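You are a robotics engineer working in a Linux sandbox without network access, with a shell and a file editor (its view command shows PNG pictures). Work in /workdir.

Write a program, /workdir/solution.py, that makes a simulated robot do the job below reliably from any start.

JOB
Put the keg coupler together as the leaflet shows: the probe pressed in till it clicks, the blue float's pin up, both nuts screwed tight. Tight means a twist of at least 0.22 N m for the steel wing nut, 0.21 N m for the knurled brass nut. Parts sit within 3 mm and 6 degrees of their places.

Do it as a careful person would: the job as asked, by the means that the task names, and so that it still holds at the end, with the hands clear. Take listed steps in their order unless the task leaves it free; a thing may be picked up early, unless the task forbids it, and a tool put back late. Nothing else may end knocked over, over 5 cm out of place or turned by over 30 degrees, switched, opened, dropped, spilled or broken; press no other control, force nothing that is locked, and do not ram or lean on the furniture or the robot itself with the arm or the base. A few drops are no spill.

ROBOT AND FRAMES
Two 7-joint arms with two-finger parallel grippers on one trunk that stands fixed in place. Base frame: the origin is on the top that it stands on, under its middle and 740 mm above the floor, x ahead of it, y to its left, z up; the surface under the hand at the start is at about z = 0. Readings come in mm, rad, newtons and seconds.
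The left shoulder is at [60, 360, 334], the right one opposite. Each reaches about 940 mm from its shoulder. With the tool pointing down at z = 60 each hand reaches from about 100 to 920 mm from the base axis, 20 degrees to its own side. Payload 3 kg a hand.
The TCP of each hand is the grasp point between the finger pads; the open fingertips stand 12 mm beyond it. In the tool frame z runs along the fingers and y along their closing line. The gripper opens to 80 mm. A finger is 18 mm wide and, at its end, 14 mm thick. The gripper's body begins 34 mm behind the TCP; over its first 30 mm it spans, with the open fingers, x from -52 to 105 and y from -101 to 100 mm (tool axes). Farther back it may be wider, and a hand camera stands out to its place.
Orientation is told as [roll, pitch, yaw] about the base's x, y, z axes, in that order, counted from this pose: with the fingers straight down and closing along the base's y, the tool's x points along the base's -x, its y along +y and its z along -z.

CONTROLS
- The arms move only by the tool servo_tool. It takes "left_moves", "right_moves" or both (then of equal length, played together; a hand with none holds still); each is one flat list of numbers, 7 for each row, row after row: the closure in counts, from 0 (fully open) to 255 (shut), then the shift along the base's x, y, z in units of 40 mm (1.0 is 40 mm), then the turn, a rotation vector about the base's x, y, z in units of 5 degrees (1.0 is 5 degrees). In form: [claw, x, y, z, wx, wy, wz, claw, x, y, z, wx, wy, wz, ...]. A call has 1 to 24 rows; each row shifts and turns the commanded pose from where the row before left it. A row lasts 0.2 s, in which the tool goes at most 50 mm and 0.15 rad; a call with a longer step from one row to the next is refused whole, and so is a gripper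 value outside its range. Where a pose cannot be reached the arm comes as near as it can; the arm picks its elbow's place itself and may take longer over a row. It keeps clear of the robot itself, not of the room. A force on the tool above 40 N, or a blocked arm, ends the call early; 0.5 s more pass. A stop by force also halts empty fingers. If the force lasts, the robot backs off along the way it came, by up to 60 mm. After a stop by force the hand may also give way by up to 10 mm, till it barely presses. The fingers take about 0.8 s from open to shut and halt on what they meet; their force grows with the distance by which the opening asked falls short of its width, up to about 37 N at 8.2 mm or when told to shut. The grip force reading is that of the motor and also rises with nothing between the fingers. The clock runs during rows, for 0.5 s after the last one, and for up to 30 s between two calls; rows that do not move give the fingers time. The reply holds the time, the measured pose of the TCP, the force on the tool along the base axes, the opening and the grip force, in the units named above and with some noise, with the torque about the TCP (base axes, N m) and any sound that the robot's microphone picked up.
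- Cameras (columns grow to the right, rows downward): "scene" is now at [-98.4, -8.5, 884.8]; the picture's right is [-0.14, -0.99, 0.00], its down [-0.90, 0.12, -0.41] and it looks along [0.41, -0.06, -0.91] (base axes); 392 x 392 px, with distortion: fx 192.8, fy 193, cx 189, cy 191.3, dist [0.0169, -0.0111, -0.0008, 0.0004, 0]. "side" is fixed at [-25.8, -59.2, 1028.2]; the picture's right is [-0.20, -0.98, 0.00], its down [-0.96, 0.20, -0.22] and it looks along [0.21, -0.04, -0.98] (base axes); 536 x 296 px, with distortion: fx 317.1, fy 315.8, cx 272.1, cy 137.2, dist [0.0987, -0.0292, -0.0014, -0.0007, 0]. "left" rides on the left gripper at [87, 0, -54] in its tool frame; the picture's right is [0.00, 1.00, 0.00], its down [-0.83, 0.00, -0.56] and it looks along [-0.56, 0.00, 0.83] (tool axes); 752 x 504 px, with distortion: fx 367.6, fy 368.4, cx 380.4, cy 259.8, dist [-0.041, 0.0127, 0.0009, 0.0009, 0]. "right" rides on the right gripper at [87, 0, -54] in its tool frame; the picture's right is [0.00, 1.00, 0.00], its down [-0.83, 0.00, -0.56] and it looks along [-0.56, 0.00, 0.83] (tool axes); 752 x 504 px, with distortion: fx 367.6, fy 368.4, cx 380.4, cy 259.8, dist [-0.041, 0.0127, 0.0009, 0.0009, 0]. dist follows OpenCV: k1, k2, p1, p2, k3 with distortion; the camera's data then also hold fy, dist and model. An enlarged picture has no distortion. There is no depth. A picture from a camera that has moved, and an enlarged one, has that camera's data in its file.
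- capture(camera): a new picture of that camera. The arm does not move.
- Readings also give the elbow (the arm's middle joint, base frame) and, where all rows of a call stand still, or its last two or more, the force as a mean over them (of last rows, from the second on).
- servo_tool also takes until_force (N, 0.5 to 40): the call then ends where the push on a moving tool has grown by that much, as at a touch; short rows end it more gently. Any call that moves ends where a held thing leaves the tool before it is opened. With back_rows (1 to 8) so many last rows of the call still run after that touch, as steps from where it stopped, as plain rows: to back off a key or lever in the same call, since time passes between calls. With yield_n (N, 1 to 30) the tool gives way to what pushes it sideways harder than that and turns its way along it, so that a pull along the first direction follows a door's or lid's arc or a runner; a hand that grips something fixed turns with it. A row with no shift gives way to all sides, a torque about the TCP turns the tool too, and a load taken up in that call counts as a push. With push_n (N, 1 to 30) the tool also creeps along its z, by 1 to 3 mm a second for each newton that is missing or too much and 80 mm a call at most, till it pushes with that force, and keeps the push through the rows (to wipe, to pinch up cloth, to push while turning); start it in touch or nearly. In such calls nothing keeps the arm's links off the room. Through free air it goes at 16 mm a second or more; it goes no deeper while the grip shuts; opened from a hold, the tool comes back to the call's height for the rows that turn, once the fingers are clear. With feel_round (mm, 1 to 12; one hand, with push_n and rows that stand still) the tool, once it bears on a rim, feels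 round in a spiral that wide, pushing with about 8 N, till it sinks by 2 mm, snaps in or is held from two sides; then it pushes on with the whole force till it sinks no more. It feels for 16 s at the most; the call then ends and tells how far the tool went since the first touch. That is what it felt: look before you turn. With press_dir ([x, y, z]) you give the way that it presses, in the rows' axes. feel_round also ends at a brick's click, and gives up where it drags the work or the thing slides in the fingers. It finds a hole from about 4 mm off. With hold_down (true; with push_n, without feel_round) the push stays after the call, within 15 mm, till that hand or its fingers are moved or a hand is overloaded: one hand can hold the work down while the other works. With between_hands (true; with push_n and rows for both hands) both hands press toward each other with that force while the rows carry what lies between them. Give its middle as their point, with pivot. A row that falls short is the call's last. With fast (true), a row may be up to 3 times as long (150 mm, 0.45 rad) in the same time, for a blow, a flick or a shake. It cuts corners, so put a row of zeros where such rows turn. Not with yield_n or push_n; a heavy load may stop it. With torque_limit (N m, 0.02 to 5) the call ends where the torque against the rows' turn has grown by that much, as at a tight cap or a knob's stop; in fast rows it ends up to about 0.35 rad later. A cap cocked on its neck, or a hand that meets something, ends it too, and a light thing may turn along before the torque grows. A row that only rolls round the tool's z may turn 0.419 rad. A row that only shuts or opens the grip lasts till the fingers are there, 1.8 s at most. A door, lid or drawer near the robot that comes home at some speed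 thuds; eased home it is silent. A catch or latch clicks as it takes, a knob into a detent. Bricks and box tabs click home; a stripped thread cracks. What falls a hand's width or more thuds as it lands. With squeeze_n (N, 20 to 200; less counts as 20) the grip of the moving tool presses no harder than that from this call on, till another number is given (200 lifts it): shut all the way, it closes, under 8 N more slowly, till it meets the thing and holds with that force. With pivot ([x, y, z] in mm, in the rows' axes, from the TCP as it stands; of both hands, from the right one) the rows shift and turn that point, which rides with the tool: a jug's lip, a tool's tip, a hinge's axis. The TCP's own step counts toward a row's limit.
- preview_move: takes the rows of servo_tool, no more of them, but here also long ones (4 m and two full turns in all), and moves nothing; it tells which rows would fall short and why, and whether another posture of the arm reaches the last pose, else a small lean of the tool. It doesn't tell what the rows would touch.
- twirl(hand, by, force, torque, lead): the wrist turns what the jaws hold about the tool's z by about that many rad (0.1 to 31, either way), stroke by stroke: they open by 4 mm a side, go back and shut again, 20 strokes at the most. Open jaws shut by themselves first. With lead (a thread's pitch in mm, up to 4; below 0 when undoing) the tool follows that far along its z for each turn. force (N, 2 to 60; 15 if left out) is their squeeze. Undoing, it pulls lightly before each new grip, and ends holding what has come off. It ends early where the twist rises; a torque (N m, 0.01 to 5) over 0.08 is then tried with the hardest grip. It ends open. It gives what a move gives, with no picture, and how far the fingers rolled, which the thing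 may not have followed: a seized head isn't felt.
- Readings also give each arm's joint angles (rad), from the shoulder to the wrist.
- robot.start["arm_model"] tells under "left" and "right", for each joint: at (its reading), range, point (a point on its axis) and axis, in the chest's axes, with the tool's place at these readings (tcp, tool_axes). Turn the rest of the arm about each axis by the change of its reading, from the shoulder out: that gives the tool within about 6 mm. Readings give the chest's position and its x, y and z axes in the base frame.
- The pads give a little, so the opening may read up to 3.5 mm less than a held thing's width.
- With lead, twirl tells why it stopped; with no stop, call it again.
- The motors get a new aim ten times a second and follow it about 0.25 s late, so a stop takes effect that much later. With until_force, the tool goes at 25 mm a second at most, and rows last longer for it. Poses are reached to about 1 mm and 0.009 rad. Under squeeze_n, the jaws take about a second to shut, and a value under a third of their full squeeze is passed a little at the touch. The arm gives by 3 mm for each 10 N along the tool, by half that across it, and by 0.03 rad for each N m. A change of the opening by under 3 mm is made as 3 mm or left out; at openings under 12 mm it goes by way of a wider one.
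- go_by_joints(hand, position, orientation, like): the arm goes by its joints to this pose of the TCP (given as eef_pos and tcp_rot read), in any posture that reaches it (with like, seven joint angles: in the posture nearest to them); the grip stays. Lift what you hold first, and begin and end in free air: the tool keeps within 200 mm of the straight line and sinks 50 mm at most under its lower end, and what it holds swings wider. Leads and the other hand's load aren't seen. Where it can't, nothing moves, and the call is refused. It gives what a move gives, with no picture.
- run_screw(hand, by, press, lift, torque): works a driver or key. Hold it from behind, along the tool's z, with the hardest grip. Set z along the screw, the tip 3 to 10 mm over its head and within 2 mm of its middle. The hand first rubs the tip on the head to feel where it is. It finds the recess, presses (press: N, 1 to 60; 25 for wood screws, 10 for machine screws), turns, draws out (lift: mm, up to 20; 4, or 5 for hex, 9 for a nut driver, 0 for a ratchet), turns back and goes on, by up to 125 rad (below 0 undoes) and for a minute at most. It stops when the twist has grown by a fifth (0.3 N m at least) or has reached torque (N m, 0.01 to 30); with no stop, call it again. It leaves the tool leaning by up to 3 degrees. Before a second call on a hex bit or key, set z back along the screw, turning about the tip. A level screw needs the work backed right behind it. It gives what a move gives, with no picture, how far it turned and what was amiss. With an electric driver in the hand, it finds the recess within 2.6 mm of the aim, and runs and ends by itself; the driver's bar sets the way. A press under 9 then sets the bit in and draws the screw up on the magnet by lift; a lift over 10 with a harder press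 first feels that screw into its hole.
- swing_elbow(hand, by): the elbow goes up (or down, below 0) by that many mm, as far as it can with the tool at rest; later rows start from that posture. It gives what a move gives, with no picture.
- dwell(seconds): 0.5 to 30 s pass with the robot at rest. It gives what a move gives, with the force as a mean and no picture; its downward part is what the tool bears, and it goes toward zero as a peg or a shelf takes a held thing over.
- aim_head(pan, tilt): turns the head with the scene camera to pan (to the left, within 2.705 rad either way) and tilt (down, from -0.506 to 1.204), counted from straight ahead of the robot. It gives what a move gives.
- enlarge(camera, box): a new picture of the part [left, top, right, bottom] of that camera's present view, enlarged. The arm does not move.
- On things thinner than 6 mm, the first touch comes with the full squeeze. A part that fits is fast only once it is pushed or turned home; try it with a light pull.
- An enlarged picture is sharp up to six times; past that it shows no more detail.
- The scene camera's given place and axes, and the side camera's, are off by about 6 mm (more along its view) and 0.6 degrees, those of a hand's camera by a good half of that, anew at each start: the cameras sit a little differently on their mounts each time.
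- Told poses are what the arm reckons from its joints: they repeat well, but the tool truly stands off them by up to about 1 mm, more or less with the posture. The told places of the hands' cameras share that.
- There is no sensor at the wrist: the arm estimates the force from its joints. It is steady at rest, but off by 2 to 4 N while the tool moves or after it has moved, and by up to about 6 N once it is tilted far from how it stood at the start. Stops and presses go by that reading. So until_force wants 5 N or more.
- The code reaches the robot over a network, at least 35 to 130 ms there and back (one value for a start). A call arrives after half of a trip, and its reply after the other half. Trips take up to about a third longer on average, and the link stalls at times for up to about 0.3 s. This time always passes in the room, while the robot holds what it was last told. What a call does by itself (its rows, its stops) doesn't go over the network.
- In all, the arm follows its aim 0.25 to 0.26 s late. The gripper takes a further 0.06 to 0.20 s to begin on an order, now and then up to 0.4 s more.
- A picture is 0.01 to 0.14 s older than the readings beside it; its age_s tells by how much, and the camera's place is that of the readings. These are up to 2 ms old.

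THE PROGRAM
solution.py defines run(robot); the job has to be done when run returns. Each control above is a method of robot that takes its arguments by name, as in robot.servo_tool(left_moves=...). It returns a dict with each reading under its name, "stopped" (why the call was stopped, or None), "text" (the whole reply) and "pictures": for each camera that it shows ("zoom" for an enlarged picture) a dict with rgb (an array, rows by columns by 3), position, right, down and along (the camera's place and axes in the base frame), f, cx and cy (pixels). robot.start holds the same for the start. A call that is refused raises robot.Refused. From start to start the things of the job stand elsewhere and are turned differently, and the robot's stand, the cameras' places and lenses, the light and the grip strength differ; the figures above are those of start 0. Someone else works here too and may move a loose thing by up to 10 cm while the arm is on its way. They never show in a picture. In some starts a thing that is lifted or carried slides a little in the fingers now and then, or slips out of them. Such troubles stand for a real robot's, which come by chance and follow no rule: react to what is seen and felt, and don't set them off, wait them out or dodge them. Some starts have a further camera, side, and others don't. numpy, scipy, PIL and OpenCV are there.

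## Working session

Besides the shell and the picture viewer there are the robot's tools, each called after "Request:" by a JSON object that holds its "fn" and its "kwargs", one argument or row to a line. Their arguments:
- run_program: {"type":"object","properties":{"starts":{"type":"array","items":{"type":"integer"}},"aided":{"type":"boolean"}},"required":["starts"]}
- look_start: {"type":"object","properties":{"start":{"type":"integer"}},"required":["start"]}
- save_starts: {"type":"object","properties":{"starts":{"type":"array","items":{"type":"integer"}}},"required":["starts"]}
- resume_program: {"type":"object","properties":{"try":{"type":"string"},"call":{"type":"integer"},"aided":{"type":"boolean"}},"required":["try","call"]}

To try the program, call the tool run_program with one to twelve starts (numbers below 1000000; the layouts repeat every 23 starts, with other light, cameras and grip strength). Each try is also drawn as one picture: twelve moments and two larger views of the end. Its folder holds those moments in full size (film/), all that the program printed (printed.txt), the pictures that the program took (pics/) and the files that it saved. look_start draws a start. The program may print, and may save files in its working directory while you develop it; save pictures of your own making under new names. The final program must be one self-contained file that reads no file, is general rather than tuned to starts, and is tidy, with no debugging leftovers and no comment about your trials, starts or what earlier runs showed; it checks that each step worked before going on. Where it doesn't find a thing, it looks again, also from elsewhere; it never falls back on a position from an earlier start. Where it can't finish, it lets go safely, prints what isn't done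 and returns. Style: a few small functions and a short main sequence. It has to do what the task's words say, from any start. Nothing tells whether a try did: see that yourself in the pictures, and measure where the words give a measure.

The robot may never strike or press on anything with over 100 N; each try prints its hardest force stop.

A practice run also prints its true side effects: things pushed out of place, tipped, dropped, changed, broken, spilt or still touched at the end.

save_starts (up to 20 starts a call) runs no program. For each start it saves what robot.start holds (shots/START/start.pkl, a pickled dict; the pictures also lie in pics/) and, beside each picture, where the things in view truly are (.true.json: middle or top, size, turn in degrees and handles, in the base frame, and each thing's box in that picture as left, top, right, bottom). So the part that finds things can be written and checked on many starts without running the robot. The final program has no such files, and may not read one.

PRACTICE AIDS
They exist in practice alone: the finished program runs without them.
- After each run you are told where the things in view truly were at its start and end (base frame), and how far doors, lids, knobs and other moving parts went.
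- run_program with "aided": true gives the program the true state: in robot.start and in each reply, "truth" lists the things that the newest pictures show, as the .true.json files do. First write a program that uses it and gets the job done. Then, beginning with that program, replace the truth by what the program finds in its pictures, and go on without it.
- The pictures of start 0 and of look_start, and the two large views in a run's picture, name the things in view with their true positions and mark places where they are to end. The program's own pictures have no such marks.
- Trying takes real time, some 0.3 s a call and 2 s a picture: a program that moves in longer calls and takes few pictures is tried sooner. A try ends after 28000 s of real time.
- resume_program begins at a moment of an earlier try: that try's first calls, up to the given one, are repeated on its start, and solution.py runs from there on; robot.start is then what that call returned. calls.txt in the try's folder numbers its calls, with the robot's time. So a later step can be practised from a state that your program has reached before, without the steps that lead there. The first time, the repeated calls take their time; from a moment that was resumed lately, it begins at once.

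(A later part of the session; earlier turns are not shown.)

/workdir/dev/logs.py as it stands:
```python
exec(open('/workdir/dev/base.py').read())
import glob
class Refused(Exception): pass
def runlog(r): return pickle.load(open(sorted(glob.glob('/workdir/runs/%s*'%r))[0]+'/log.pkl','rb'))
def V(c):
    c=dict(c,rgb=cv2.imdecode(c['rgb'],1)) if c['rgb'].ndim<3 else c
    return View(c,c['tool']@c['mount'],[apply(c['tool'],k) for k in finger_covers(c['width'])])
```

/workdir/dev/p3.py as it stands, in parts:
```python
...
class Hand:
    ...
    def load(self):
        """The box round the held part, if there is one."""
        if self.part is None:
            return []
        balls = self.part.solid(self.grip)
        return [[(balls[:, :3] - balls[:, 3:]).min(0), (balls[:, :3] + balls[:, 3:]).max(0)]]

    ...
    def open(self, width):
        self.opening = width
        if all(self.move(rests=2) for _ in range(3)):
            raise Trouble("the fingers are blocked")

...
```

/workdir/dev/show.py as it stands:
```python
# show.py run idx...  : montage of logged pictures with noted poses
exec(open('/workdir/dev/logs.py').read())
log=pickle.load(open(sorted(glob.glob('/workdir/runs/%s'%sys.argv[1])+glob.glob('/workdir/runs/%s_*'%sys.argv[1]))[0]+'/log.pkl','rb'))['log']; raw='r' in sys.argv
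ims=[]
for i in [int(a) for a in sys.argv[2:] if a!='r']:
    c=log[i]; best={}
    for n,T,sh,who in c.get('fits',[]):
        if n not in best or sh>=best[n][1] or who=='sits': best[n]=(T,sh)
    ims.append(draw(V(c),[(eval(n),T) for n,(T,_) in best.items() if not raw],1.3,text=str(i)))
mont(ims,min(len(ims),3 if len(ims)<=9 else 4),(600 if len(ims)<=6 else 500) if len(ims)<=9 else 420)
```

Request:
{"fn": "run_program", "kwargs": {
  "starts": [151,152,153,154,155,156,157,158,159,160,161,162]
}}

```text
start 151: the program ran to its end; ended at 1549 s after 1032 calls; force stops 0; side effects: none; picture: runs/039_start151/film.png
truly, at the start (base frame, mm): black seal middle [447.0, 182.0, 28.0], turned 123.0 degrees; steel hose tail middle [349.0, -314.0, 43.0], turned 109.0 degrees; red gas valve middle [254.0, 62.0, 10.0], turned -29.0 degrees; brass hose tail middle [365.0, -361.0, 39.0], turned 109.0 degrees; steel probe middle [188.0, -88.0, 13.0], turned -155.0 degrees; steel wing nut middle [282.0, 256.0, 10.0], turned 113.0 degrees; knurled brass nut middle [261.0, -88.0, 10.0], turned -69.0 degrees; leaflet middle [670.0, -246.0, 133.0], turned -92.0 degrees; beer parts holder middle [420.0, 224.0, 16.0], turned -57.0 degrees; gas parts holder middle [349.0, -314.0, 17.0], turned -71.0 degrees
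truly, at the end (base frame, mm): blue check float middle [379.0, -50.0, 103.0], turned -22.0 degrees; black seal middle [380.0, -50.0, 124.0], turned 141.0 degrees; steel hose tail middle [379.0, -50.0, 144.0], turned 151.0 degrees; red gas valve middle [379.0, -110.0, 85.0], turned -21.0 degrees; brass hose tail middle [380.0, -110.0, 109.0], turned 102.0 degrees; steel probe middle [380.0, -50.0, 82.0], turned -145.0 degrees; steel wing nut middle [380.0, -50.0, 126.0], turned 87.0 degrees; knurled brass nut middle [380.0, -110.0, 92.0], turned -133.0 degrees
tighten knurled brass nut - it does not get tight
Done.

start 152: the program ran to its end; ended at 1165 s after 783 calls; force stops 0; side effects: none; picture: runs/039_start152/film.png
truly, at the start (base frame, mm): blue check float middle [317.0, 307.0, 13.0], turned 172.0 degrees; black seal middle [248.0, 139.0, 28.0], turned 108.0 degrees; steel hose tail middle [214.0, -195.0, 43.0], turned 114.0 degrees; red gas valve middle [331.0, -323.0, 10.0], turned -122.0 degrees; brass hose tail middle [234.0, -241.0, 39.0], turned 114.0 degrees; steel probe middle [393.0, 141.0, 13.0], turned 104.0 degrees; steel wing nut middle [208.0, 39.0, 10.0], turned 68.0 degrees; knurled brass nut middle [360.0, -256.0, 10.0], turned -40.0 degrees; leaflet middle [586.0, -259.0, 133.0], turned -88.0 degrees; gas parts holder middle [214.0, -195.0, 17.0], turned -66.0 degrees
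truly, at the end (base frame, mm): blue check float middle [330.0, -50.0, 103.0], turned 105.0 degrees; black seal middle [330.0, -50.0, 124.0], turned 122.0 degrees; steel hose tail middle [330.0, -50.0, 144.0], turned 129.0 degrees; red gas valve middle [330.0, -110.0, 85.0], turned -123.0 degrees; brass hose tail middle [330.0, -109.0, 109.0], turned -172.0 degrees; steel probe middle [330.0, -50.0, 82.0], turned -64.0 degrees; steel wing nut middle [330.0, -50.0, 126.0], turned -4.0 degrees; knurled brass nut middle [330.0, -110.0, 92.0], turned -104.0 degrees
mount knurled brass nut - stopped in row 3 (left hand): the held thing left the tool; the commanded pose is now the measured one
Done.

start 153: the program ran to its end; ended at 978 s after 675 calls; force stops 0; side effects: none; picture: runs/039_start153/film.png
truly, at the start (base frame, mm): blue check float middle [381.0, 113.0, 13.0], turned 179.0 degrees; black seal middle [232.0, 186.0, 28.0], turned 81.0 degrees; steel hose tail middle [286.0, -316.0, 43.0], turned 102.0 degrees; red gas valve middle [397.0, -267.0, 10.0], turned -14.0 degrees; brass hose tail middle [296.0, -365.0, 39.0], turned 102.0 degrees; steel probe middle [333.0, 221.0, 13.0], turned 175.0 degrees; steel wing nut middle [163.0, 35.0, 10.0], turned -46.0 degrees; knurled brass nut middle [406.0, -130.0, 10.0], turned 87.0 degrees; leaflet middle [558.0, -243.0, 133.0], turned -88.0 degrees; beer parts holder middle [239.0, 235.0, 16.0], turned -99.0 degrees; gas parts holder middle [286.0, -316.0, 17.0], turned -78.0 degrees
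truly, at the end (base frame, mm): blue check float middle [330.0, -50.0, 103.0], turned -173.0 degrees; black seal middle [330.0, -50.0, 124.0], turned 89.0 degrees; steel hose tail middle [330.0, -50.0, 144.0], turned 158.0 degrees; red gas valve middle [403.0, -192.0, 7.0], turned -31.0 degrees; brass hose tail middle [296.0, -365.0, 39.0], turned 102.0 degrees; steel probe middle [330.0, -50.0, 82.0], turned 177.0 degrees; steel wing nut middle [330.0, -50.0, 126.0], turned -58.0 degrees; knurled brass nut middle [406.0, -130.0, 10.0], turned 87.0 degrees
mount red valve - it is not properly in the fingers
mount red valve - there is no room for a hand
mount red valve - there is no room for a hand
mount red valve - there is no room for a hand
mount red valve - there is no room for a hand
mount red valve - there is no room for a hand
mount red valve - there is no room for a hand
mount red valve - there is no room for a hand
mount red valve - there is no room for a hand
mount red valve - there is no room for a hand
mount red valve - there is no room for a hand
mount red valve - there is no room for a hand
mount red valve - there is no room for a hand
mount red valve - there is no room for a hand
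mount red valve - there is no room for a hand
Not done: mount red valve, mount brass hose tail, mount knurled brass nut, tighten knurled brass nut

start 154: the program ran to its end; ended at 1098 s after 698 calls; force stops 0; side effects: none; picture: runs/039_start154/film.png
truly, at the start (base frame, mm): steel hose tail middle [200.0, -247.0, 43.0], turned 103.0 degrees; red gas valve middle [298.0, -241.0, 10.0], turned 161.0 degrees; brass hose tail middle [212.0, -296.0, 39.0], turned 103.0 degrees; steel probe middle [261.0, 88.0, 13.0], turned -77.0 degrees; steel wing nut middle [165.0, 138.0, 10.0], turned -149.0 degrees; knurled brass nut middle [437.0, -40.0, 10.0], turned 180.0 degrees; leaflet middle [596.0, -237.0, 133.0], turned -87.0 degrees; beer parts holder middle [300.0, 233.0, 16.0], turned -99.0 degrees; black linen tray middle [440.0, -660.0, 18.0], turned -90.0 degrees
truly, at the end (base frame, mm): blue check float middle [330.0, -50.0, 103.0], turned 37.0 degrees; black seal middle [330.0, -50.0, 124.0], turned 152.0 degrees; steel hose tail middle [330.0, -50.0, 144.0], turned 130.0 degrees; red gas valve middle [330.0, -110.0, 85.0], turned -151.0 degrees; brass hose tail middle [330.0, -111.0, 109.0], turned 16.0 degrees; steel probe middle [330.0, -50.0, 82.0], turned -37.0 degrees; steel wing nut middle [330.0, -50.0, 125.0], turned 144.0 degrees; knurled brass nut middle [330.0, -110.0, 92.0], turned 167.0 degrees
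Done.

start 155: the program ran to its end; ended at 1313 s after 800 calls; force stops 0; side effects: none; picture: runs/039_start155/film.png
truly, at the start (base frame, mm): black seal middle [259.0, 183.0, 28.0], turned 104.0 degrees; steel hose tail middle [130.0, -150.0, 43.0], turned 105.0 degrees; red gas valve middle [290.0, -235.0, 10.0], turned 149.0 degrees; brass hose tail middle [143.0, -199.0, 39.0], turned 105.0 degrees; steel probe middle [174.0, 205.0, 13.0], turned 56.0 degrees; steel wing nut middle [235.0, -193.0, 10.0], turned -116.0 degrees; knurled brass nut middle [337.0, -273.0, 10.0], turned 90.0 degrees; leaflet middle [603.0, -253.0, 133.0], turned -82.0 degrees; black linen tray middle [440.0, -660.0, 18.0], turned -90.0 degrees
truly, at the end (base frame, mm): black seal middle [330.0, -50.0, 124.0], turned -60.0 degrees; steel hose tail middle [330.0, -49.0, 144.0], turned 149.0 degrees; red gas valve middle [330.0, -110.0, 85.0], turned 128.0 degrees; brass hose tail middle [330.0, -110.0, 109.0], turned 9.0 degrees; steel probe middle [330.0, -50.0, 82.0], turned 159.0 degrees; steel wing nut middle [330.0, -50.0, 126.0], turned -147.0 degrees; knurled brass nut middle [330.0, -110.0, 92.0], turned 69.0 degrees
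mount steel hose tail - it is nowhere to be seen
mount knurled brass nut - it is not where it was
Done.

start 156: the program ran to its end; ended at 1555 s after 905 calls; force stops 0; side effects: none; picture: runs/039_start156/film.png
truly, at the start (base frame, mm): black seal middle [211.0, 151.0, 28.0], turned 76.0 degrees; steel hose tail middle [291.0, -301.0, 43.0], turned 96.0 degrees; red gas valve middle [374.0, -235.0, 10.0], turned -155.0 degrees; brass hose tail middle [296.0, -350.0, 39.0], turned 96.0 degrees; steel probe middle [436.0, 88.0, 13.0], turned 16.0 degrees; steel wing nut middle [20.0, 155.0, 10.0], turned 118.0 degrees; knurled brass nut middle [190.0, -89.0, 10.0], turned -172.0 degrees; black linen tray middle [440.0, -660.0, 18.0], turned -90.0 degrees; leaflet middle [599.0, -235.0, 133.0], turned -87.0 degrees; gas parts holder middle [291.0, -301.0, 17.0], turned -84.0 degrees; beer parts holder middle [223.0, 200.0, 16.0], turned -104.0 degrees
truly, at the end (base frame, mm): black seal middle [330.0, -50.0, 124.0], turned 100.0 degrees; steel hose tail middle [330.0, -50.0, 144.0], turned -146.0 degrees; red gas valve middle [329.0, -110.0, 85.0], turned -151.0 degrees; brass hose tail middle [329.0, -109.0, 109.0], turned -133.0 degrees; steel probe middle [330.0, -50.0, 82.0], turned 5.0 degrees; steel wing nut middle [330.0, -50.0, 126.0], turned -72.0 degrees; knurled brass nut middle [330.0, -110.0, 92.0], turned 161.0 degrees
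mount steel hose tail - stopped in row 3 (left hand): the held thing left the tool; the commanded pose is now the measured one
mount steel wing nut - the robot finds no way for the right arm
mount steel wing nut - the robot finds no way for the right arm
mount steel wing nut - no free way for the left arm
mount steel wing nut - the robot finds no way for the right arm
mount brass hose tail - it is not where it was
Done.

start 157: the program ran to its end; ended at 1131 s after 760 calls; force stops 0; side effects: none; picture: runs/039_start157/film.png
truly, at the start (base frame, mm): black seal middle [127.0, 10.0, 28.0], turned 79.0 degrees; steel hose tail middle [161.0, -210.0, 43.0], turned 82.0 degrees; red gas valve middle [206.0, 60.0, 10.0], turned -152.0 degrees; brass hose tail middle [154.0, -260.0, 39.0], turned 82.0 degrees; steel probe middle [343.0, 125.0, 13.0], turned -3.0 degrees; steel wing nut middle [428.0, -24.0, 10.0], turned 110.0 degrees; knurled brass nut middle [212.0, -41.0, 10.0], turned 117.0 degrees; black linen tray middle [440.0, -660.0, 18.0], turned -90.0 degrees; leaflet middle [598.0, -240.0, 133.0], turned -94.0 degrees; yellow tea towel middle [209.0, -726.0, 25.0], its own corners [[202.0, -689.0, 1.0], [239.0, -615.0, 13.0], [174.0, -676.0, 1.0], [172.0, -875.0, 1.0]], 21% lying open
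truly, at the end (base frame, mm): blue check float middle [330.0, -50.0, 103.0], turned -19.0 degrees; black seal middle [330.0, -50.0, 124.0], turned 107.0 degrees; steel hose tail middle [330.0, -50.0, 144.0], turned 90.0 degrees; red gas valve middle [330.0, -109.0, 85.0], turned -158.0 degrees; brass hose tail middle [330.0, -109.0, 109.0], turned -33.0 degrees; steel probe middle [330.0, -50.0, 82.0], turned 126.0 degrees; steel wing nut middle [330.0, -50.0, 126.0], turned 56.0 degrees; knurled brass nut middle [330.0, -110.0, 92.0], turned 77.0 degrees
Done.

start 158: the program ran to its end; ended at 1221 s after 823 calls; force stops 0; side effects: none; picture: runs/039_start158/film.png
truly, at the start (base frame, mm): black seal middle [261.0, 118.0, 28.0], turned 108.0 degrees; steel hose tail middle [165.0, -224.0, 43.0], turned 89.0 degrees; red gas valve middle [368.0, -182.0, 10.0], turned -76.0 degrees; brass hose tail middle [164.0, -274.0, 39.0], turned 89.0 degrees; steel probe middle [380.0, 92.0, 13.0], turned 68.0 degrees; steel wing nut middle [143.0, 27.0, 10.0], turned 140.0 degrees; knurled brass nut middle [233.0, -168.0, 10.0], turned -50.0 degrees; leaflet middle [609.0, -237.0, 133.0], turned -88.0 degrees; black linen tray middle [440.0, -660.0, 18.0], turned -90.0 degrees; beer parts holder middle [246.0, 166.0, 16.0], turned -72.0 degrees
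truly, at the end (base frame, mm): blue check float middle [330.0, -49.0, 103.0], turned -30.0 degrees; black seal middle [330.0, -50.0, 124.0], turned -10.0 degrees; steel hose tail middle [330.0, -50.0, 144.0], turned 110.0 degrees; red gas valve middle [330.0, -110.0, 85.0], turned -105.0 degrees; brass hose tail middle [330.0, -110.0, 109.0], turned 27.0 degrees; steel probe middle [330.0, -50.0, 82.0], turned -64.0 degrees; steel wing nut middle [330.0, -50.0, 126.0], turned 69.0 degrees; knurled brass nut middle [330.0, -110.0, 92.0], turned -103.0 degrees
Done.

start 159: the program ran to its end; ended at 1109 s after 762 calls; force stops 0; side effects: none; picture: runs/039_start159/film.png
truly, at the start (base frame, mm): blue check float middle [166.0, 213.0, 13.0], turned 151.0 degrees; black seal middle [134.0, 62.0, 28.0], turned 98.0 degrees; steel hose tail middle [295.0, -271.0, 43.0], turned 75.0 degrees; red gas valve middle [381.0, -250.0, 10.0], turned 33.0 degrees; brass hose tail middle [282.0, -320.0, 39.0], turned 75.0 degrees; steel probe middle [389.0, 46.0, 15.0], turned 109.0 degrees; steel wing nut middle [220.0, -61.0, 10.0], turned 158.0 degrees; knurled brass nut middle [110.0, -51.0, 10.0], turned 70.0 degrees; leaflet middle [585.0, -264.0, 133.0], turned -83.0 degrees; gas parts holder middle [295.0, -271.0, 17.0], turned -105.0 degrees; black linen tray middle [440.0, -660.0, 18.0], turned -90.0 degrees
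truly, at the end (base frame, mm): blue check float middle [330.0, -50.0, 103.0], turned -27.0 degrees; black seal middle [330.0, -50.0, 124.0], turned 70.0 degrees; steel hose tail middle [330.0, -51.0, 144.0], turned 100.0 degrees; red gas valve middle [330.0, -110.0, 85.0], turned 53.0 degrees; brass hose tail middle [330.0, -110.0, 109.0], turned 136.0 degrees; steel probe middle [330.0, -50.0, 82.0], turned -165.0 degrees; steel wing nut middle [330.0, -50.0, 126.0], turned 103.0 degrees; knurled brass nut middle [330.0, -110.0, 92.0], turned -8.0 degrees
Done.

start 160: the program ran to its end; ended at 1817 s after 1112 calls; force stops 0; side effects: none; picture: runs/039_start160/film.png
truly, at the start (base frame, mm): black seal middle [268.0, 50.0, 28.0], turned 113.0 degrees; steel hose tail middle [205.0, -163.0, 43.0], turned 117.0 degrees; red gas valve middle [367.0, -170.0, 10.0], turned 125.0 degrees; brass hose tail middle [228.0, -207.0, 39.0], turned 117.0 degrees; steel probe middle [472.0, -74.0, 13.0], turned 14.0 degrees; steel wing nut middle [417.0, 252.0, 10.0], turned -175.0 degrees; knurled brass nut middle [509.0, 29.0, 10.0], turned 51.0 degrees; leaflet middle [643.0, -248.0, 133.0], turned -96.0 degrees
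truly, at the end (base frame, mm): blue check float middle [380.0, -50.0, 103.0], turned 10.0 degrees; black seal middle [380.0, -50.0, 124.0], turned 97.0 degrees; steel hose tail middle [380.0, -50.0, 144.0], turned 150.0 degrees; red gas valve middle [380.0, -109.0, 85.0], turned 149.0 degrees; brass hose tail middle [380.0, -109.0, 109.0], turned 152.0 degrees; steel probe middle [380.0, -50.0, 82.0], turned -161.0 degrees; steel wing nut middle [380.0, -50.0, 126.0], turned 95.0 degrees; knurled brass nut middle [380.0, -110.0, 92.0], turned -168.0 degrees
mount steel probe - stopped in row 3 (left hand): the held thing left the tool; the commanded pose is now the measured one
tighten knurled brass nut - it does not get tight
Done.

start 161: the program ran to its end; ended at 1235 s after 854 calls; force stops 0; side effects: none; picture: runs/039_start161/film.png
truly, at the start (base frame, mm): steel hose tail middle [236.0, -261.0, 43.0], turned 81.0 degrees; red gas valve middle [136.0, -187.0, 10.0], turned 71.0 degrees; brass hose tail middle [228.0, -310.0, 39.0], turned 81.0 degrees; steel probe middle [269.0, -114.0, 20.0], turned -5.0 degrees; steel wing nut middle [469.0, 35.0, 10.0], turned -178.0 degrees; knurled brass nut middle [238.0, -128.0, 10.0], turned -143.0 degrees; leaflet middle [541.0, -266.0, 133.0], turned -88.0 degrees; beer parts holder middle [290.0, 189.0, 16.0], turned -122.0 degrees; gas parts holder middle [236.0, -261.0, 17.0], turned -99.0 degrees
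truly, at the end (base frame, mm): blue check float middle [329.0, -50.0, 103.0], turned -57.0 degrees; black seal middle [330.0, -50.0, 124.0], turned -9.0 degrees; steel hose tail middle [329.0, -50.0, 144.0], turned 99.0 degrees; red gas valve middle [330.0, -110.0, 85.0], turned -161.0 degrees; brass hose tail middle [330.0, -110.0, 109.0], turned -4.0 degrees; steel probe middle [330.0, -50.0, 82.0], turned 154.0 degrees; steel wing nut middle [330.0, -50.0, 126.0], turned 30.0 degrees; knurled brass nut middle [330.0, -110.0, 92.0], turned 144.0 degrees
mount blue float - the right arm was stopped on its way
Done.

start 162: the program ran to its end; ended at 1403 s after 961 calls; force stops 0; side effects: none; picture: runs/039_start162/film.png
truly, at the start (base frame, mm): blue check float middle [332.0, 271.0, 13.0], turned 3.0 degrees; black seal middle [132.0, 81.0, 28.0], turned 86.0 degrees; steel hose tail middle [195.0, -144.0, 43.0], turned 71.0 degrees; red gas valve middle [353.0, -316.0, 10.0], turned -3.0 degrees; brass hose tail middle [179.0, -191.0, 39.0], turned 71.0 degrees; steel probe middle [151.0, 245.0, 13.0], turned 154.0 degrees; steel wing nut middle [335.0, 188.0, 10.0], turned -93.0 degrees; knurled brass nut middle [378.0, 100.0, 10.0], turned 173.0 degrees; leaflet middle [526.0, -237.0, 133.0], turned -84.0 degrees
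truly, at the end (base frame, mm): blue check float middle [329.0, -50.0, 103.0], turned -3.0 degrees; black seal middle [330.0, -50.0, 124.0], turned 50.0 degrees; steel hose tail middle [330.0, -50.0, 144.0], turned 128.0 degrees; red gas valve middle [330.0, -110.0, 85.0], turned 67.0 degrees; brass hose tail middle [330.0, -110.0, 109.0], turned 146.0 degrees; steel probe middle [330.0, -50.0, 82.0], turned -152.0 degrees; steel wing nut middle [330.0, -50.0, 126.0], turned -114.0 degrees; knurled brass nut middle [330.0, -110.0, 92.0], turned 112.0 degrees
mount steel probe - it does not go in
mount steel wing nut - it is not where it was
Done.
```

View /workdir/runs/039_start153/film.png

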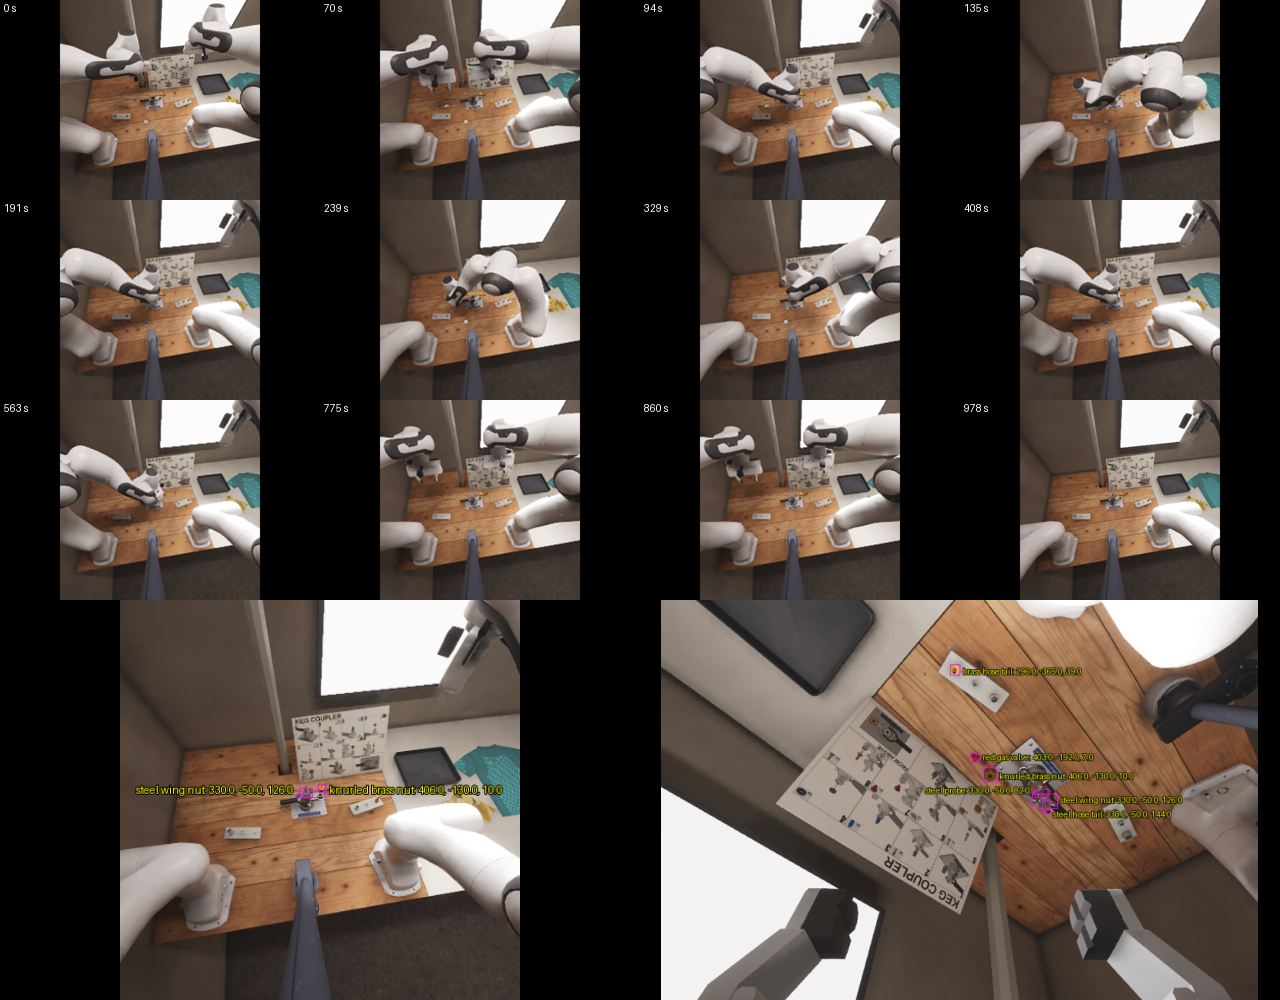

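```bash
cd /workdir/runs; ls 039_start153 039_start153/pics | head -20; ls 039_start153/pics | wc -l; head -5 039_start153/calls.txt | cut -c1-200; for s in 142 147; do grep -v -E "POSTURE" 038_start$s/notes.txt | grep -B4 -A12 "not properly" | grep -v find_part | cut -c1-200; done
```

```text
039_start153:
calls.txt
film
film.png
pics
printed.txt
solution.py

039_start153/pics:
000_left.json
000_left.png
000_right.json
000_right.png
000_scene.json
000_scene.png
000_side.json
000_side.png
014_left.json
014_left.png
015_right.json
322
1 1.0 s servo_tool
2 2.0 s servo_tool
3 3.3 s servo_tool
4 4.5 s servo_tool
5 5.5 s servo_tool
[63 c396] sits fit WING_NUT [379.8 -49.8 115.5][-0.01 -0.01  1.  ] d[ 0.1  0.1 -0.1] v2 0.42 p0.81 err[-0.3  0.1 -1.7] tilt0
[63 c396] STEP mount VALVE t 626.7
[63 c398] plan take L 1.98 [ 437.2 -202.1   27.3][ 0.  0. -1.] w 33.0 t 0
[65 c409] take loc VALVE [ 436.9 -204.3    0.3][0. 0. 1.] d[-0.3 -2.2 -0.5] v2 0.74 p0.95 err[-0.1 -0.3  0.3] tilt0
[66 c416] TROUBLE it is not properly in the fingers
[66 c416] grip VALVE L [ 0.5 -0.5 26.6][ 0.    0.01 -1.  ] d[0. 0. 0.] bias 0 w 16.3 [0.01, 0.02] err[35.8 46.9 63.4] tilt65
[66 c416] RETRY mount VALVE t 662.3
[66 c418] plan lay L 2.81 [200.6  40.3  27.1][ 0.  0. -1.] w 30.3 t 0
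[71 c452] plan take L 24.9 [ 390.6 -258.5   17.1][ 0.32  0.2  -0.93] w 34.85 t 0
[73 c464] take loc VALVE [ 406.4 -243.7    2.6][-0.59 -0.69  0.42] d[-0.7 -1.   0.5] v2 0.68 p0.85 err[-0.5  0.4 -0.2] tilt65
[74 c471] grip VALVE L [-14.4   6.4  23.3][ 0.62 -0.38 -0.69] d[0.3 0.7 0.4] bias 0.05 w 16.7 [0.51, 0.5] err[-0.7 -0.7  0.9] tilt68
[74 c471] plan put L 4.87 [ 381.2 -116.5  110.4][ 0.07  0.72 -0.69] w 26.7 t 0
[75 c485] grip VALVE L [-14.3   6.4  23.4][ 0.62 -0.38 -0.69] d[0. 0. 0.] bias -0.32 w 16.7 [0.61, 0.61] err[-0.4 -0.2  1.5] tilt4
[75 c490] insert VALVE entry 90.0 depth 80.0 off [ 0.8 -0.4] foot 80.85 calls 5
[81 c447] sits fit WING_NUT [379.9 -49.5 115.5][ 0. -0.  1.] d[-0.  0. -0.] v2 0.43 p0.67 err[-0.1  0.5 -1.8] tilt0
[81 c447] STEP mount VALVE t 775.4
[81 c449] plan take R 2.42 [245.1  27.4  26.3][ 0.  0. -1.] w 33.0 t 0
[83 c460] take loc VALVE [243.7  27.    0.6][0. 0. 1.] d[-1.4 -0.4  0.8] v2 0.68 p0.89 err[-0.3 -0.   0.6] tilt0
[84 c467] TROUBLE it is not properly in the fingers
[84 c467] grip VALVE R [-0.2 -0.5 26.3][ 0. -0. -1.] d[0. 0. 0.] bias 0 w 16.4 [0.01, 0.01] err[ 1.3  1.1 61. ] tilt0
[84 c467] RETRY mount VALVE t 804.9
[84 c470] plan lay R 2.63 [199.5 -40.1  26.8][ 0.  0. -1.] w 30.4 t 0
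[89 c492] plan take R 2.48 [244.7  27.   27.8][ 0.  0. -1.] w 33.0 t 0
[91 c501] take loc VALVE [243.   27.2   0.7][0. 0. 1.] d[-1.7  0.2 -0.6] v2 0.72 p0.94 err[0.  0.2 0.7] tilt0
[92 c508] grip VALVE R [-0.2 -0.1 26.5][ 0.01  0.   -1.  ] d[ 0.  -0.2  0. ] bias -0.06 w 16.8 [0.51, 0.5] err[-0.4  0.4  0.5] tilt0
[92 c508] plan put R 4.91 [ 379.9 -109.3  107. ][-0. -0. -1.] w 26.8 t 0
[94 c529] check_base fit PORT [ 380.5 -109.7    0.6][-0.01 -0.    1.  ] d[-0.1 -0.5  0.6] v2 0.61 p0.88 
[95 c530] grip VALVE R [-0.2 -0.1 26.5][ 0.01  0.   -1.  ] d[-0.  0. -0.] bias -0.1 w 16.8 [0.59, 0.59] err[-0.9  0.1  1. ] tilt0
```

```bash
cd /workdir/runs; grep -E "^c41[0-6] " 038_start142/moves.txt | cut -c1-140; echo; grep -E "^c46[1-7] " 038_start147/moves.txt | cut -c1-140; echo; grep -E "^c50[2-8] " 038_start147/moves.txt | cut -c1-140; echo; for r in 03[678]*; do c=$(grep "take loc VALVE" $r/notes.txt | head -1 | sed 's/.*c\([0-9]*\)\].*/\1/'); [ -n "$c" ] && echo "$r $(grep -E "^c($((c+4))|$((c+5))|$((c+6))) " $r/moves.txt | awk '{printf "%s %s %s | ", $8,$9,$10}') $(grep -A1 "take loc VALVE" $r/notes.txt | head -2 | grep -o -E "tilt[0-9]+|TROUBLE.*" | xargs)"; done
```

```text
c410 656 r1.1 move<take<mount l [436.5, -204.6, 52.1] w33.4 g0.0 F[0.5, 0.7, -1.5] Mz-0.04 
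c411 658 r1.3 move<take<mount l [436.9, -203.9, 34.1] w33.4 g0.1 F[0.3, 0.4, 0.1] Mz0.05 
c412 659 r0.7 move<take<mount l [437.5, -204.2, 27.0] w33.4 g0.1 F[1.2, 0.6, 0.3] Mz0.09 
c413 660 r0.7 move<<genexpr><open l [437.5, -204.2, 26.9] w16.3 g0.1 F[1.0, 0.9, 0.3] Mz0.07 
c414 661 r0.5 move<take<mount l [437.2, -204.2, 31.8] w16.3 g0.0 F[0.9, -0.3, -1.5] Mz0.0 
c415 662 r0.9 move<take<mount l [437.4, -203.9, 87.0] w16.3 g0.0 F[0.9, -0.5, -1.7] Mz-0.05 

c461 798 r1.0 move<take<mount r [243.7, 27.4, 51.7] w32.8 g0.1 F[1.1, 0.6, 1.0] Mz0.07 
c462 799 r1.3 move<take<mount r [243.9, 26.4, 35.3] w32.8 g0.1 F[-0.5, 0.3, 1.1] Mz-0.16 
c463 801 r1.1 move<take<mount r [243.8, 27.8, 27.9] w32.8 g0.0 F[0.2, 0.7, 0.7] Mz-0.08 
c464 802 r1.7 move<<genexpr><open r [243.2, 26.7, 26.9] w16.8 g0.0 F[1.0, 0.5, 0.9] Mz0.01 
c465 804 r1.5 move<take<mount r [243.3, 26.8, 32.3] w16.4 g0.1 F[-0.4, 0.8, 0.8] Mz-0.17 
c466 805 r1.3 move<take<mount r [243.9, 27.7, 87.3] w16.4 g0.1 F[0.6, -0.3, 0.8] Mz-0.12 

c502 854 r0.8 move<take<mount r [243.1, 27.6, 52.2] w33.5 g0.1 F[0.1, 0.5, 0.5] Mz0.1 
c503 856 r1.3 move<take<mount r [242.8, 26.8, 35.0] w33.5 g0.2 F[0.6, 0.8, 0.8] Mz0.11 
c504 857 r0.8 move<take<mount r [243.1, 27.0, 27.2] w33.5 g0.1 F[-0.5, 0.2, 2.0] Mz0.04 
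c505 859 r1.1 move<<genexpr><open r [243.0, 27.0, 27.2] w16.8 g1.3 F[-0.5, 0.4, 2.0] Mz0.04 
c506 860 r1.2 move<take<mount r [242.8, 27.3, 32.1] w16.8 g1.5 F[0.4, 0.2, 0.6] Mz-0.15 
c507 861 r1.5 move<take<mount r [243.4, 27.5, 87.0] w16.8 g0.9 F[-0.5, 0.4, 0.5] Mz-0.03 

036_start115 27.2] w15.5 g1.9 | 31.3] w15.5 g1.7 | 87.5] w15.5 g1.3 |  tilt0 tilt1
036_start116 26.3] w16.5 g0.8 | 31.5] w16.5 g0.5 | 87.2] w16.5 g1.4 |  tilt0 tilt0
036_start117 14.9] w17.8 g9.8 | 19.3] w17.8 g10.5 | 56.3] w17.8 g10.0 |  tilt180 tilt177
036_start118 28.0] w16.8 g1.1 | 32.8] w16.8 g1.3 | 87.8] w16.8 g1.4 |  tilt0 tilt0
036_start119 26.9] w16.8 g1.4 | 32.9] w16.8 g0.1 | 86.7] w16.8 g0.7 |  tilt0 tilt0
036_start120 27.4] w16.4 g1.2 | 32.6] w16.4 g1.7 | 86.6] w16.4 g1.5 |  tilt0 tilt1
036_start121 34.9] w16.7 g0.9 | 40.0] w16.7 g1.2 | 91.1] w16.7 g1.5 |  tilt0 tilt0
036_start122 27.7] w16.4 g1.1 | 32.3] w16.4 g1.2 | 87.7] w16.4 g1.0 |  tilt0 tilt1
036_start123 35.5] w15.3 g2.4 | 40.5] w15.3 g2.8 | 94.4] w15.3 g2.7 |  tilt0 tilt2
036_start124 27.7] w16.5 g1.3 | 32.4] w16.5 g0.9 | 88.1] w16.5 g1.5 |  tilt0 tilt0
036_start125 27.2] w16.5 g0.6 | 31.9] w16.5 g1.0 | 83.5] w16.5 g1.3 |  tilt0 tilt1
036_start126 27.0] w16.9 g1.1 | 32.5] w17.3 g2.1 | 87.2] w16.9 g1.6 |  tilt0 tilt0
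037_start127 27.0] w16.6 g1.2 | 32.6] w16.6 g1.1 | 87.8] w16.6 g1.1 |  tilt0 tilt0
037_start128 27.1] w15.2 g2.2 | 31.6] w15.2 g1.9 | 88.3] w15.2 g1.9 |  tilt0 tilt1
037_start129 27.4] w16.6 g1.1 | 31.6] w16.6 g1.1 | 87.9] w16.6 g1.1 |  tilt0 tilt0
037_start130 25.6] w14.8 g2.6 | 30.5] w14.8 g2.1 | 85.4] w14.8 g1.9 |  tilt0 tilt1
037_start131 27.7] w16.6 g1.2 | 32.2] w16.6 g0.7 | 87.0] w16.6 g1.3 |  tilt0 tilt0
037_start132 27.7] w16.7 g0.6 | 32.5] w16.7 g1.5 | 86.7] w16.8 g0.9 |  tilt0 tilt1
037_start133 27.3] w16.6 g1.1 | 32.2] w16.6 g0.7 | 87.7] w16.6 g1.1 |  tilt0 tilt1
037_start134 27.0] w16.9 g0.4 | 31.1] w16.9 g1.2 | 87.4] w16.9 g0.4 |  tilt0 tilt0
037_start135 27.3] w16.6 g0.1 | 32.2] w16.6 g0.0 | 87.0] w16.6 g0.1 |  tilt0 TROUBLE it is not properly in the fingers
037_start136 27.3] w17.1 g1.1 | 31.4] w17.1 g1.2 | 87.8] w17.1 g1.3 |  tilt0 tilt1
037_start137 26.4] w16.7 g1.3 | 31.4] w16.7 g1.0 | 86.3] w16.7 g1.2 |  tilt0 tilt0
038_start139 27.5] w15.2 g2.1 | 32.6] w15.2 g2.3 | 86.8] w15.2 g2.5 |  tilt0 tilt0
038_start140 14.7] w18.1 g6.4 | 19.7] w18.1 g6.0 | 55.5] w18.1 g5.9 |  tilt180 tilt177
038_start141 26.6] w16.8 g0.9 | 31.8] w16.8 g1.3 | 86.6] w16.8 g2.0 |  tilt0 tilt0
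038_start142 26.9] w16.3 g0.1 | 31.8] w16.3 g0.0 | 87.0] w16.3 g0.0 |  tilt0 TROUBLE it is not properly in the fingers
038_start143 28.2] w15.4 g2.2 | 32.7] w15.4 g1.8 | 87.6] w15.4 g1.6 |  tilt0 tilt1
038_start144 34.6] w16.5 g1.7 | 40.0] w16.5 g1.5 | 91.4] w16.5 g1.4 |  tilt0 tilt2
038_start145 28.1] w16.6 g1.6 | 32.9] w16.6 g1.1 | 88.7] w16.6 g1.2 |  tilt0 tilt1
038_start146 36.8] w16.4 g1.2 | 42.0] w16.4 g1.6 | 94.0] w16.4 g1.1 |  tilt0 tilt2
038_start147 26.9] w16.8 g0.0 | 32.3] w16.4 g0.1 | 87.3] w16.4 g0.1 |  tilt0 TROUBLE it is not properly in the fingers
038_start148 27.5] w16.8 g0.7 | 32.2] w16.8 g0.7 | 83.7] w16.8 g1.2 |  tilt0 tilt0
038_start149 27.2] w15.6 g1.8 | 32.6] w15.6 g1.9 | 86.8] w15.6 g2.2 |  tilt0 tilt1
038_start150 26.7] w16.7 g0.8 | 31.0] w16.7 g0.9 | 87.4] w16.7 g1.2 |  tilt0 tilt1
```

```bash
cd /workdir/runs; for s in 151 160; do echo == $s; grep -n twirl 039_start$s/calls.txt | xargs; done; for r in 03[678]*; do echo "$r rounds $(grep -c 'wind<tighten' $r/moves.txt) $(grep -h 'plan tighten' $r/notes.txt | tail -1 | grep -o 't [0-9]*$') g$(grep -h 'open<grip' $r/moves.txt | tail -1 | awk '{print $10}')"; done; cat 039_start151/printed.txt; cat /workdir/dev/tw
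```

```text
== 151
604:604 870.8 s twirl 646:646 929.0 s twirl 688:688 998.2 s twirl 730:730 1059.7 s twirl 772:772 1127.0 s twirl 814:814 1189.6 s twirl 856:856 1251.2 s twirl 898:898 1312.5 s twirl 940:940 1383.2 s twirl 986:986 1466.7 s twirl 1016:1016 1527.0 s twirl
== 160
685:685 1072.3 s twirl 727:727 1136.8 s twirl 769:769 1208.8 s twirl 811:811 1281.0 s twirl 853:853 1352.8 s twirl 895:895 1424.3 s twirl 937:937 1496.2 s twirl 979:979 1568.1 s twirl 1021:1021 1640.2 s twirl 1067:1067 1732.2 s twirl 1097:1097 1793.7 s twirl
036_start115 rounds 4 t 60 g
036_start116 rounds 8 t 90 g
036_start117 rounds 6 t 60 g
036_start118 rounds 4 t 90 g
036_start119 rounds 4 t 60 g
036_start120 rounds 4 t 60 g
036_start121 rounds 4 t 60 g
036_start122 rounds 4 t 60 g
036_start123 rounds 4 t 60 g
036_start124 rounds 4 t 60 g
036_start125 rounds 5 t 90 g
036_start126 rounds 0 t 180 g
037_start127 rounds 0 t 180 g
037_start128 rounds 11 t 40 g
037_start129 rounds 4 t 60 g
037_start130 rounds 4 t 60 g
037_start131 rounds 4 t 60 g
037_start132 rounds 4 t 60 g
037_start133 rounds 4 t 90 g
037_start134 rounds 4 t 60 g
037_start135 rounds 4 t 60 g
037_start136 rounds 4 t 60 g
037_start137 rounds 0 t 180 g
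037_start138 rounds 0  g
038_start139 rounds 4 t 60 g
038_start140 rounds 7 t 60 g
038_start141 rounds 4 t 60 g
038_start142 rounds 9 t 90 g
038_start143 rounds 5 t 60 g
038_start144 rounds 4 t 60 g
038_start145 rounds 4 t 60 g
038_start146 rounds 4 t 60 g
038_start147 rounds 4 t 90 g
038_start148 rounds 4 t 90 g
038_start149 rounds 4 t 60 g
038_start150 rounds 6 t 90 g
tighten knurled brass nut - it does not get tight
Done.
#!/bin/sh
# tw RUN from to : compact moves
awk -v a=$2 -v b=$3 '{c=substr($1,2)+0} c>=a && c<=b' /workdir/runs/$1/moves.txt | tr -d '[],' | awk '{printf "%s z%s %s F %d %d %d %s %s\n", $1,$8,$9,substr($10,2),$11,$12,$13,($14=="heard:"?$15:$14)}' | paste - - - 
```

```bash
cd /workdir/dev; python3 show.py 038_start147 81 82 83 89 90 91 r; cd ../runs; grep -v POSTURE 037_start135/notes.txt | grep -B3 -A3 "not properly" | cut -c1-200; grep -E "^c3(5[0-9]|6[0-9]|7[0-9]) " 037_start135/moves.txt | grep -A6 -B1 -E "move<take" | head -12 | cut -c1-150; python3 - <<'EOF'
import pickle
for r,idx in (('038_start147',(81,82,83,84,89)),('038_start142',(63,64,65,66,71)),('037_start135',(62,63,64,65,66,67))):
    log=pickle.load(open('/workdir/runs/%s/log.pkl'%r,'rb'))['log']
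    for i in idx:
        print(r,i,[ {k:v for k,v in t.items() if k not in('name','box')} for t in log[i]['truth'] if 'valve' in t['name']])
EOF
```

```text
[64 c368] STEP mount VALVE t 645.6
[64 c370] plan take L 1.38 [ 368.5 -181.6   27.4][ 0.  0. -1.] w 33.0 t 0
[66 c378] take loc VALVE [ 367.9 -181.6    0.5][0. 0. 1.] d[-0.6  0.  -0.4] v2 0.65 p0.88 err[-0.1  0.4  0.5] tilt0
[67 c385] TROUBLE it is not properly in the fingers
[67 c385] grip VALVE L [ 0.2 -0.7 26.8][-0.   -0.01 -1.  ] d[0. 0. 0.] bias 0 w 16.6 [0.02, 0.05] err[60.9 17.9 63.2] tilt65
[67 c385] RETRY mount VALVE t 669.0
[67 c387] plan lay L 1.24 [440.2 140.8  27.3][ 0.  0. -1.] w 30.6 t 0
c378 662 r2.4 move<examine<take l [368.2, -181.4, 81.7] w32.5 g0.1 F[-0.2, -0.3, -2.8] Mz-0.02 
c379 663 r1.1 move<take<mount l [368.1, -181.3, 52.3] w32.5 g0.1 F[-0.9, -0.9, -0.8] Mz0.02 
038_start147 81 [{'centre': [244.0, 27.0, 10.0], 'size': [19.0, 19.0, 20.0], 'yaw': 73.0, 'tilt': 0, 'foot_top_z': [0.0, 20.0]}]
038_start147 82 [{'centre': [244.0, 27.0, 10.0], 'size': [19.0, 19.0, 20.0], 'yaw': 73.0, 'tilt': 0, 'foot_top_z': [0.0, 20.0]}]
038_start147 83 [{'centre': [243.0, 27.0, 10.0], 'size': [19.0, 19.0, 20.0], 'yaw': 69.0, 'tilt': 0, 'foot_top_z': [0.0, 20.0]}]
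038_start147 84 [{'centre': [243.0, 27.0, 10.0], 'size': [19.0, 19.0, 20.0], 'yaw': 69.0, 'tilt': 0, 'foot_top_z': [0.0, 20.0]}]
038_start147 89 [{'centre': [243.0, 27.0, 10.0], 'size': [19.0, 19.0, 20.0], 'yaw': 69.0, 'tilt': 0, 'foot_top_z': [0.0, 20.0]}]
038_start142 63 [{'centre': [437.0, -204.0, 10.0], 'size': [19.0, 19.0, 20.0], 'yaw': -121.0, 'tilt': 0, 'foot_top_z': [0.0, 20.0]}]
038_start142 64 [{'centre': [437.0, -204.0, 10.0], 'size': [19.0, 19.0, 20.0], 'yaw': -121.0, 'tilt': 0, 'foot_top_z': [0.0, 20.0]}]
038_start142 65 [{'centre': [401.0, -251.0, 7.0], 'size': [19.0, 19.0, 20.0], 'yaw': -60.0, 'tilt': 65, 'foot_top_z': [-10.0, 23.0]}]
038_start142 66 [{'centre': [401.0, -251.0, 7.0], 'size': [19.0, 19.0, 20.0], 'yaw': -60.0, 'tilt': 65, 'foot_top_z': [-10.0, 23.0]}]
038_start142 71 [{'centre': [401.0, -251.0, 7.0], 'size': [19.0, 19.0, 20.0], 'yaw': -60.0, 'tilt': 65, 'foot_top_z': [-10.0, 23.0]}]
037_start135 62 [{'centre': [368.0, -182.0, 10.0], 'size': [19.0, 19.0, 20.0], 'yaw': -76.0, 'tilt': 0, 'foot_top_z': [0.0, 20.0]}]
037_start135 63 [{'centre': [368.0, -182.0, 10.0], 'size': [19.0, 19.0, 20.0], 'yaw': -76.0, 'tilt': 0, 'foot_top_z': [0.0, 20.0]}]
037_start135 64 [{'centre': [368.0, -182.0, 10.0], 'size': [19.0, 19.0, 20.0], 'yaw': -76.0, 'tilt': 0, 'foot_top_z': [0.0, 20.0]}]
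037_start135 65 [{'centre': [368.0, -182.0, 10.0], 'size': [19.0, 19.0, 20.0], 'yaw': -76.0, 'tilt': 0, 'foot_top_z': [0.0, 20.0]}]
037_start135 66 [{'centre': [307.0, -201.0, 7.0], 'size': [19.0, 19.0, 20.0], 'yaw': -83.0, 'tilt': 65, 'foot_top_z': [-9.0, 23.0]}]
037_start135 67 [{'centre': [307.0, -201.0, 7.0], 'size': [19.0, 19.0, 20.0], 'yaw': -83.0, 'tilt': 65, 'foot_top_z': [-9.0, 23.0]}]
```

View /tmp/m.png

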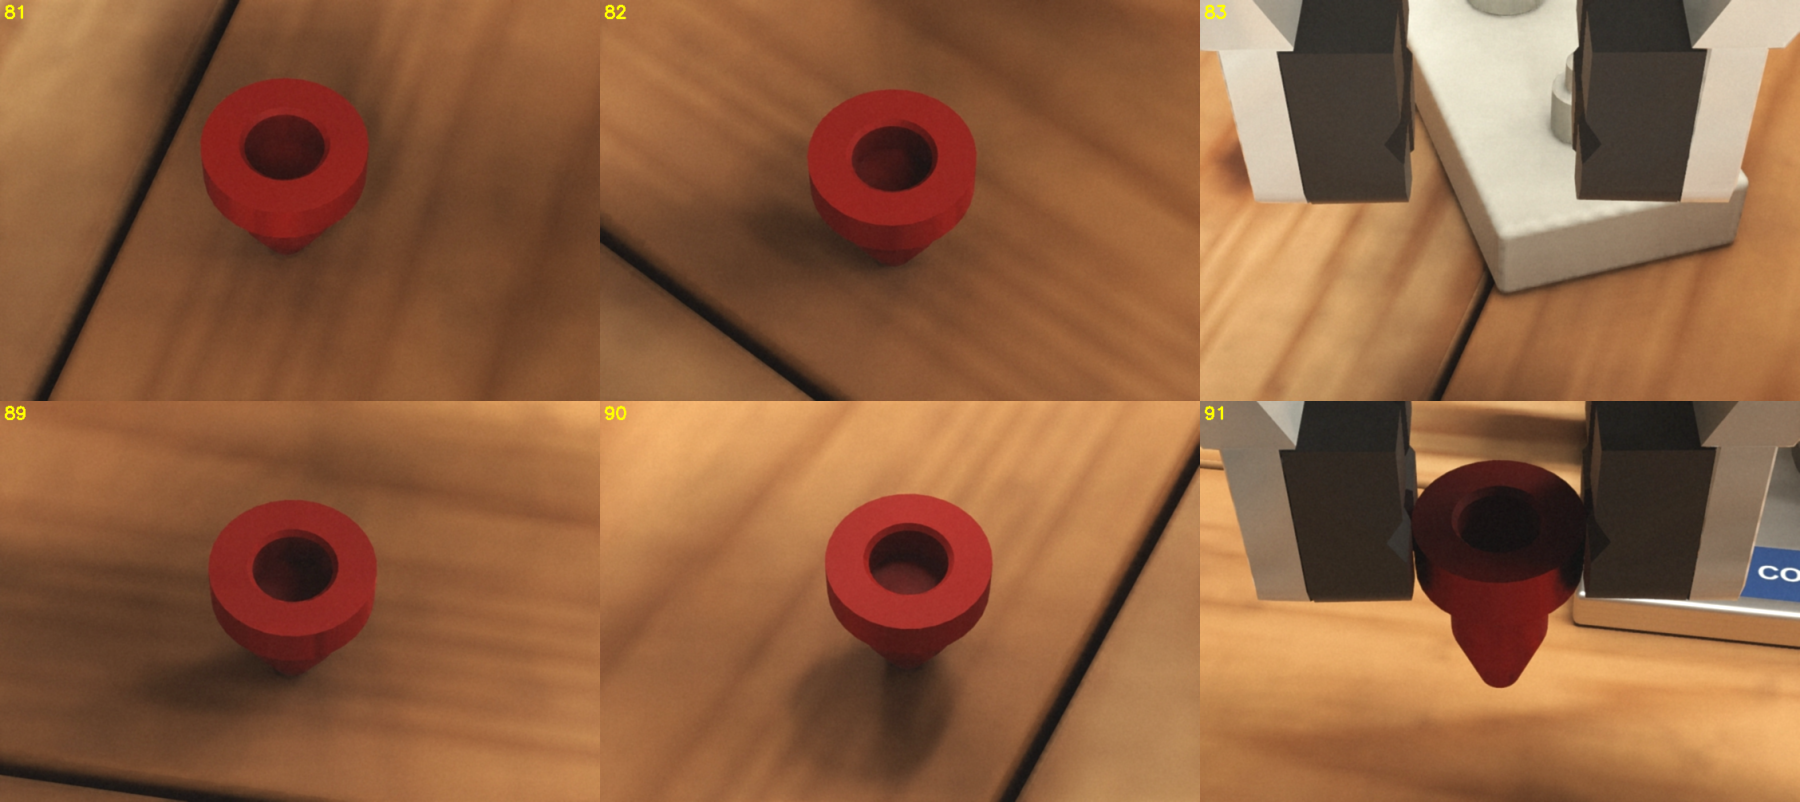

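```bash
cd /workdir/runs; python3 - <<'EOF'
import pickle,numpy as np,json,glob
np.set_printoptions(precision=2,suppress=True)
for r,i,d in (('038_start142',65,[401-437,-251+204,0]),('037_start135',66,[307-368,-201+182,0])):
    log=pickle.load(open('/workdir/runs/%s/log.pkl'%r,'rb'))['log']
    print(r,np.array(d)@log[i]['tool'][:3,:3])
EOF
ls 039_start153/pics | sed -n '120,175p' | xargs; grep -E "^c38[0-4] " 037_start135/moves.txt | cut -c1-140
```

```text
038_start142 [ 10.75 -58.22   0.09]
037_start135 [ 52.15 -36.91  -0.44]
363_zoom.png 365_zoom.json 365_zoom.png 368_zoom.json 368_zoom.png 387_zoom.json 387_zoom.png 389_zoom.json 389_zoom.png 460_zoom.json 460_zoom.png 462_zoom.json 462_zoom.png 472_zoom.json 472_zoom.png 474_zoom.json 474_zoom.png 482_zoom.json 482_zoom.png 516_left.json 516_left.png 517_right.json 517_right.png 521_left.json 521_left.png 522_right.json 522_right.png 523_zoom.json 523_zoom.png 531_left.json 531_left.png 532_right.json 532_right.png 535_left.json 535_left.png 536_right.json 536_right.png 537_zoom.json 537_zoom.png 544_left.json 544_left.png 545_right.json 545_right.png 548_left.json 548_left.png 549_right.json 549_right.png 550_zoom.json 550_zoom.png 551_zoom.json 551_zoom.png 552_zoom.json 552_zoom.png 553_zoom.json 553_zoom.png 561_left.json
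c380 665 r1.5 move<take<mount l [367.8, -182.3, 34.5] w32.5 g0.1 F[0.3, 0.5, -2.6] Mz-0.08 
c381 666 r1.2 move<take<mount l [368.4, -180.8, 27.2] w32.5 g0.2 F[-2.7, 0.9, -3.8] Mz0.02 
c382 667 r0.9 move<<genexpr><open l [368.4, -180.8, 27.3] w16.6 g0.1 F[-3.6, 0.5, -3.6] Mz-0.06 
c383 668 r0.6 move<take<mount l [368.2, -180.3, 32.2] w16.6 g0.0 F[-3.3, 0.5, -4.1] Mz-0.05 
c384 669 r0.9 move<take<mount l [368.2, -182.4, 87.0] w16.6 g0.1 F[-0.8, -1.1, -1.2] Mz0.13 
```

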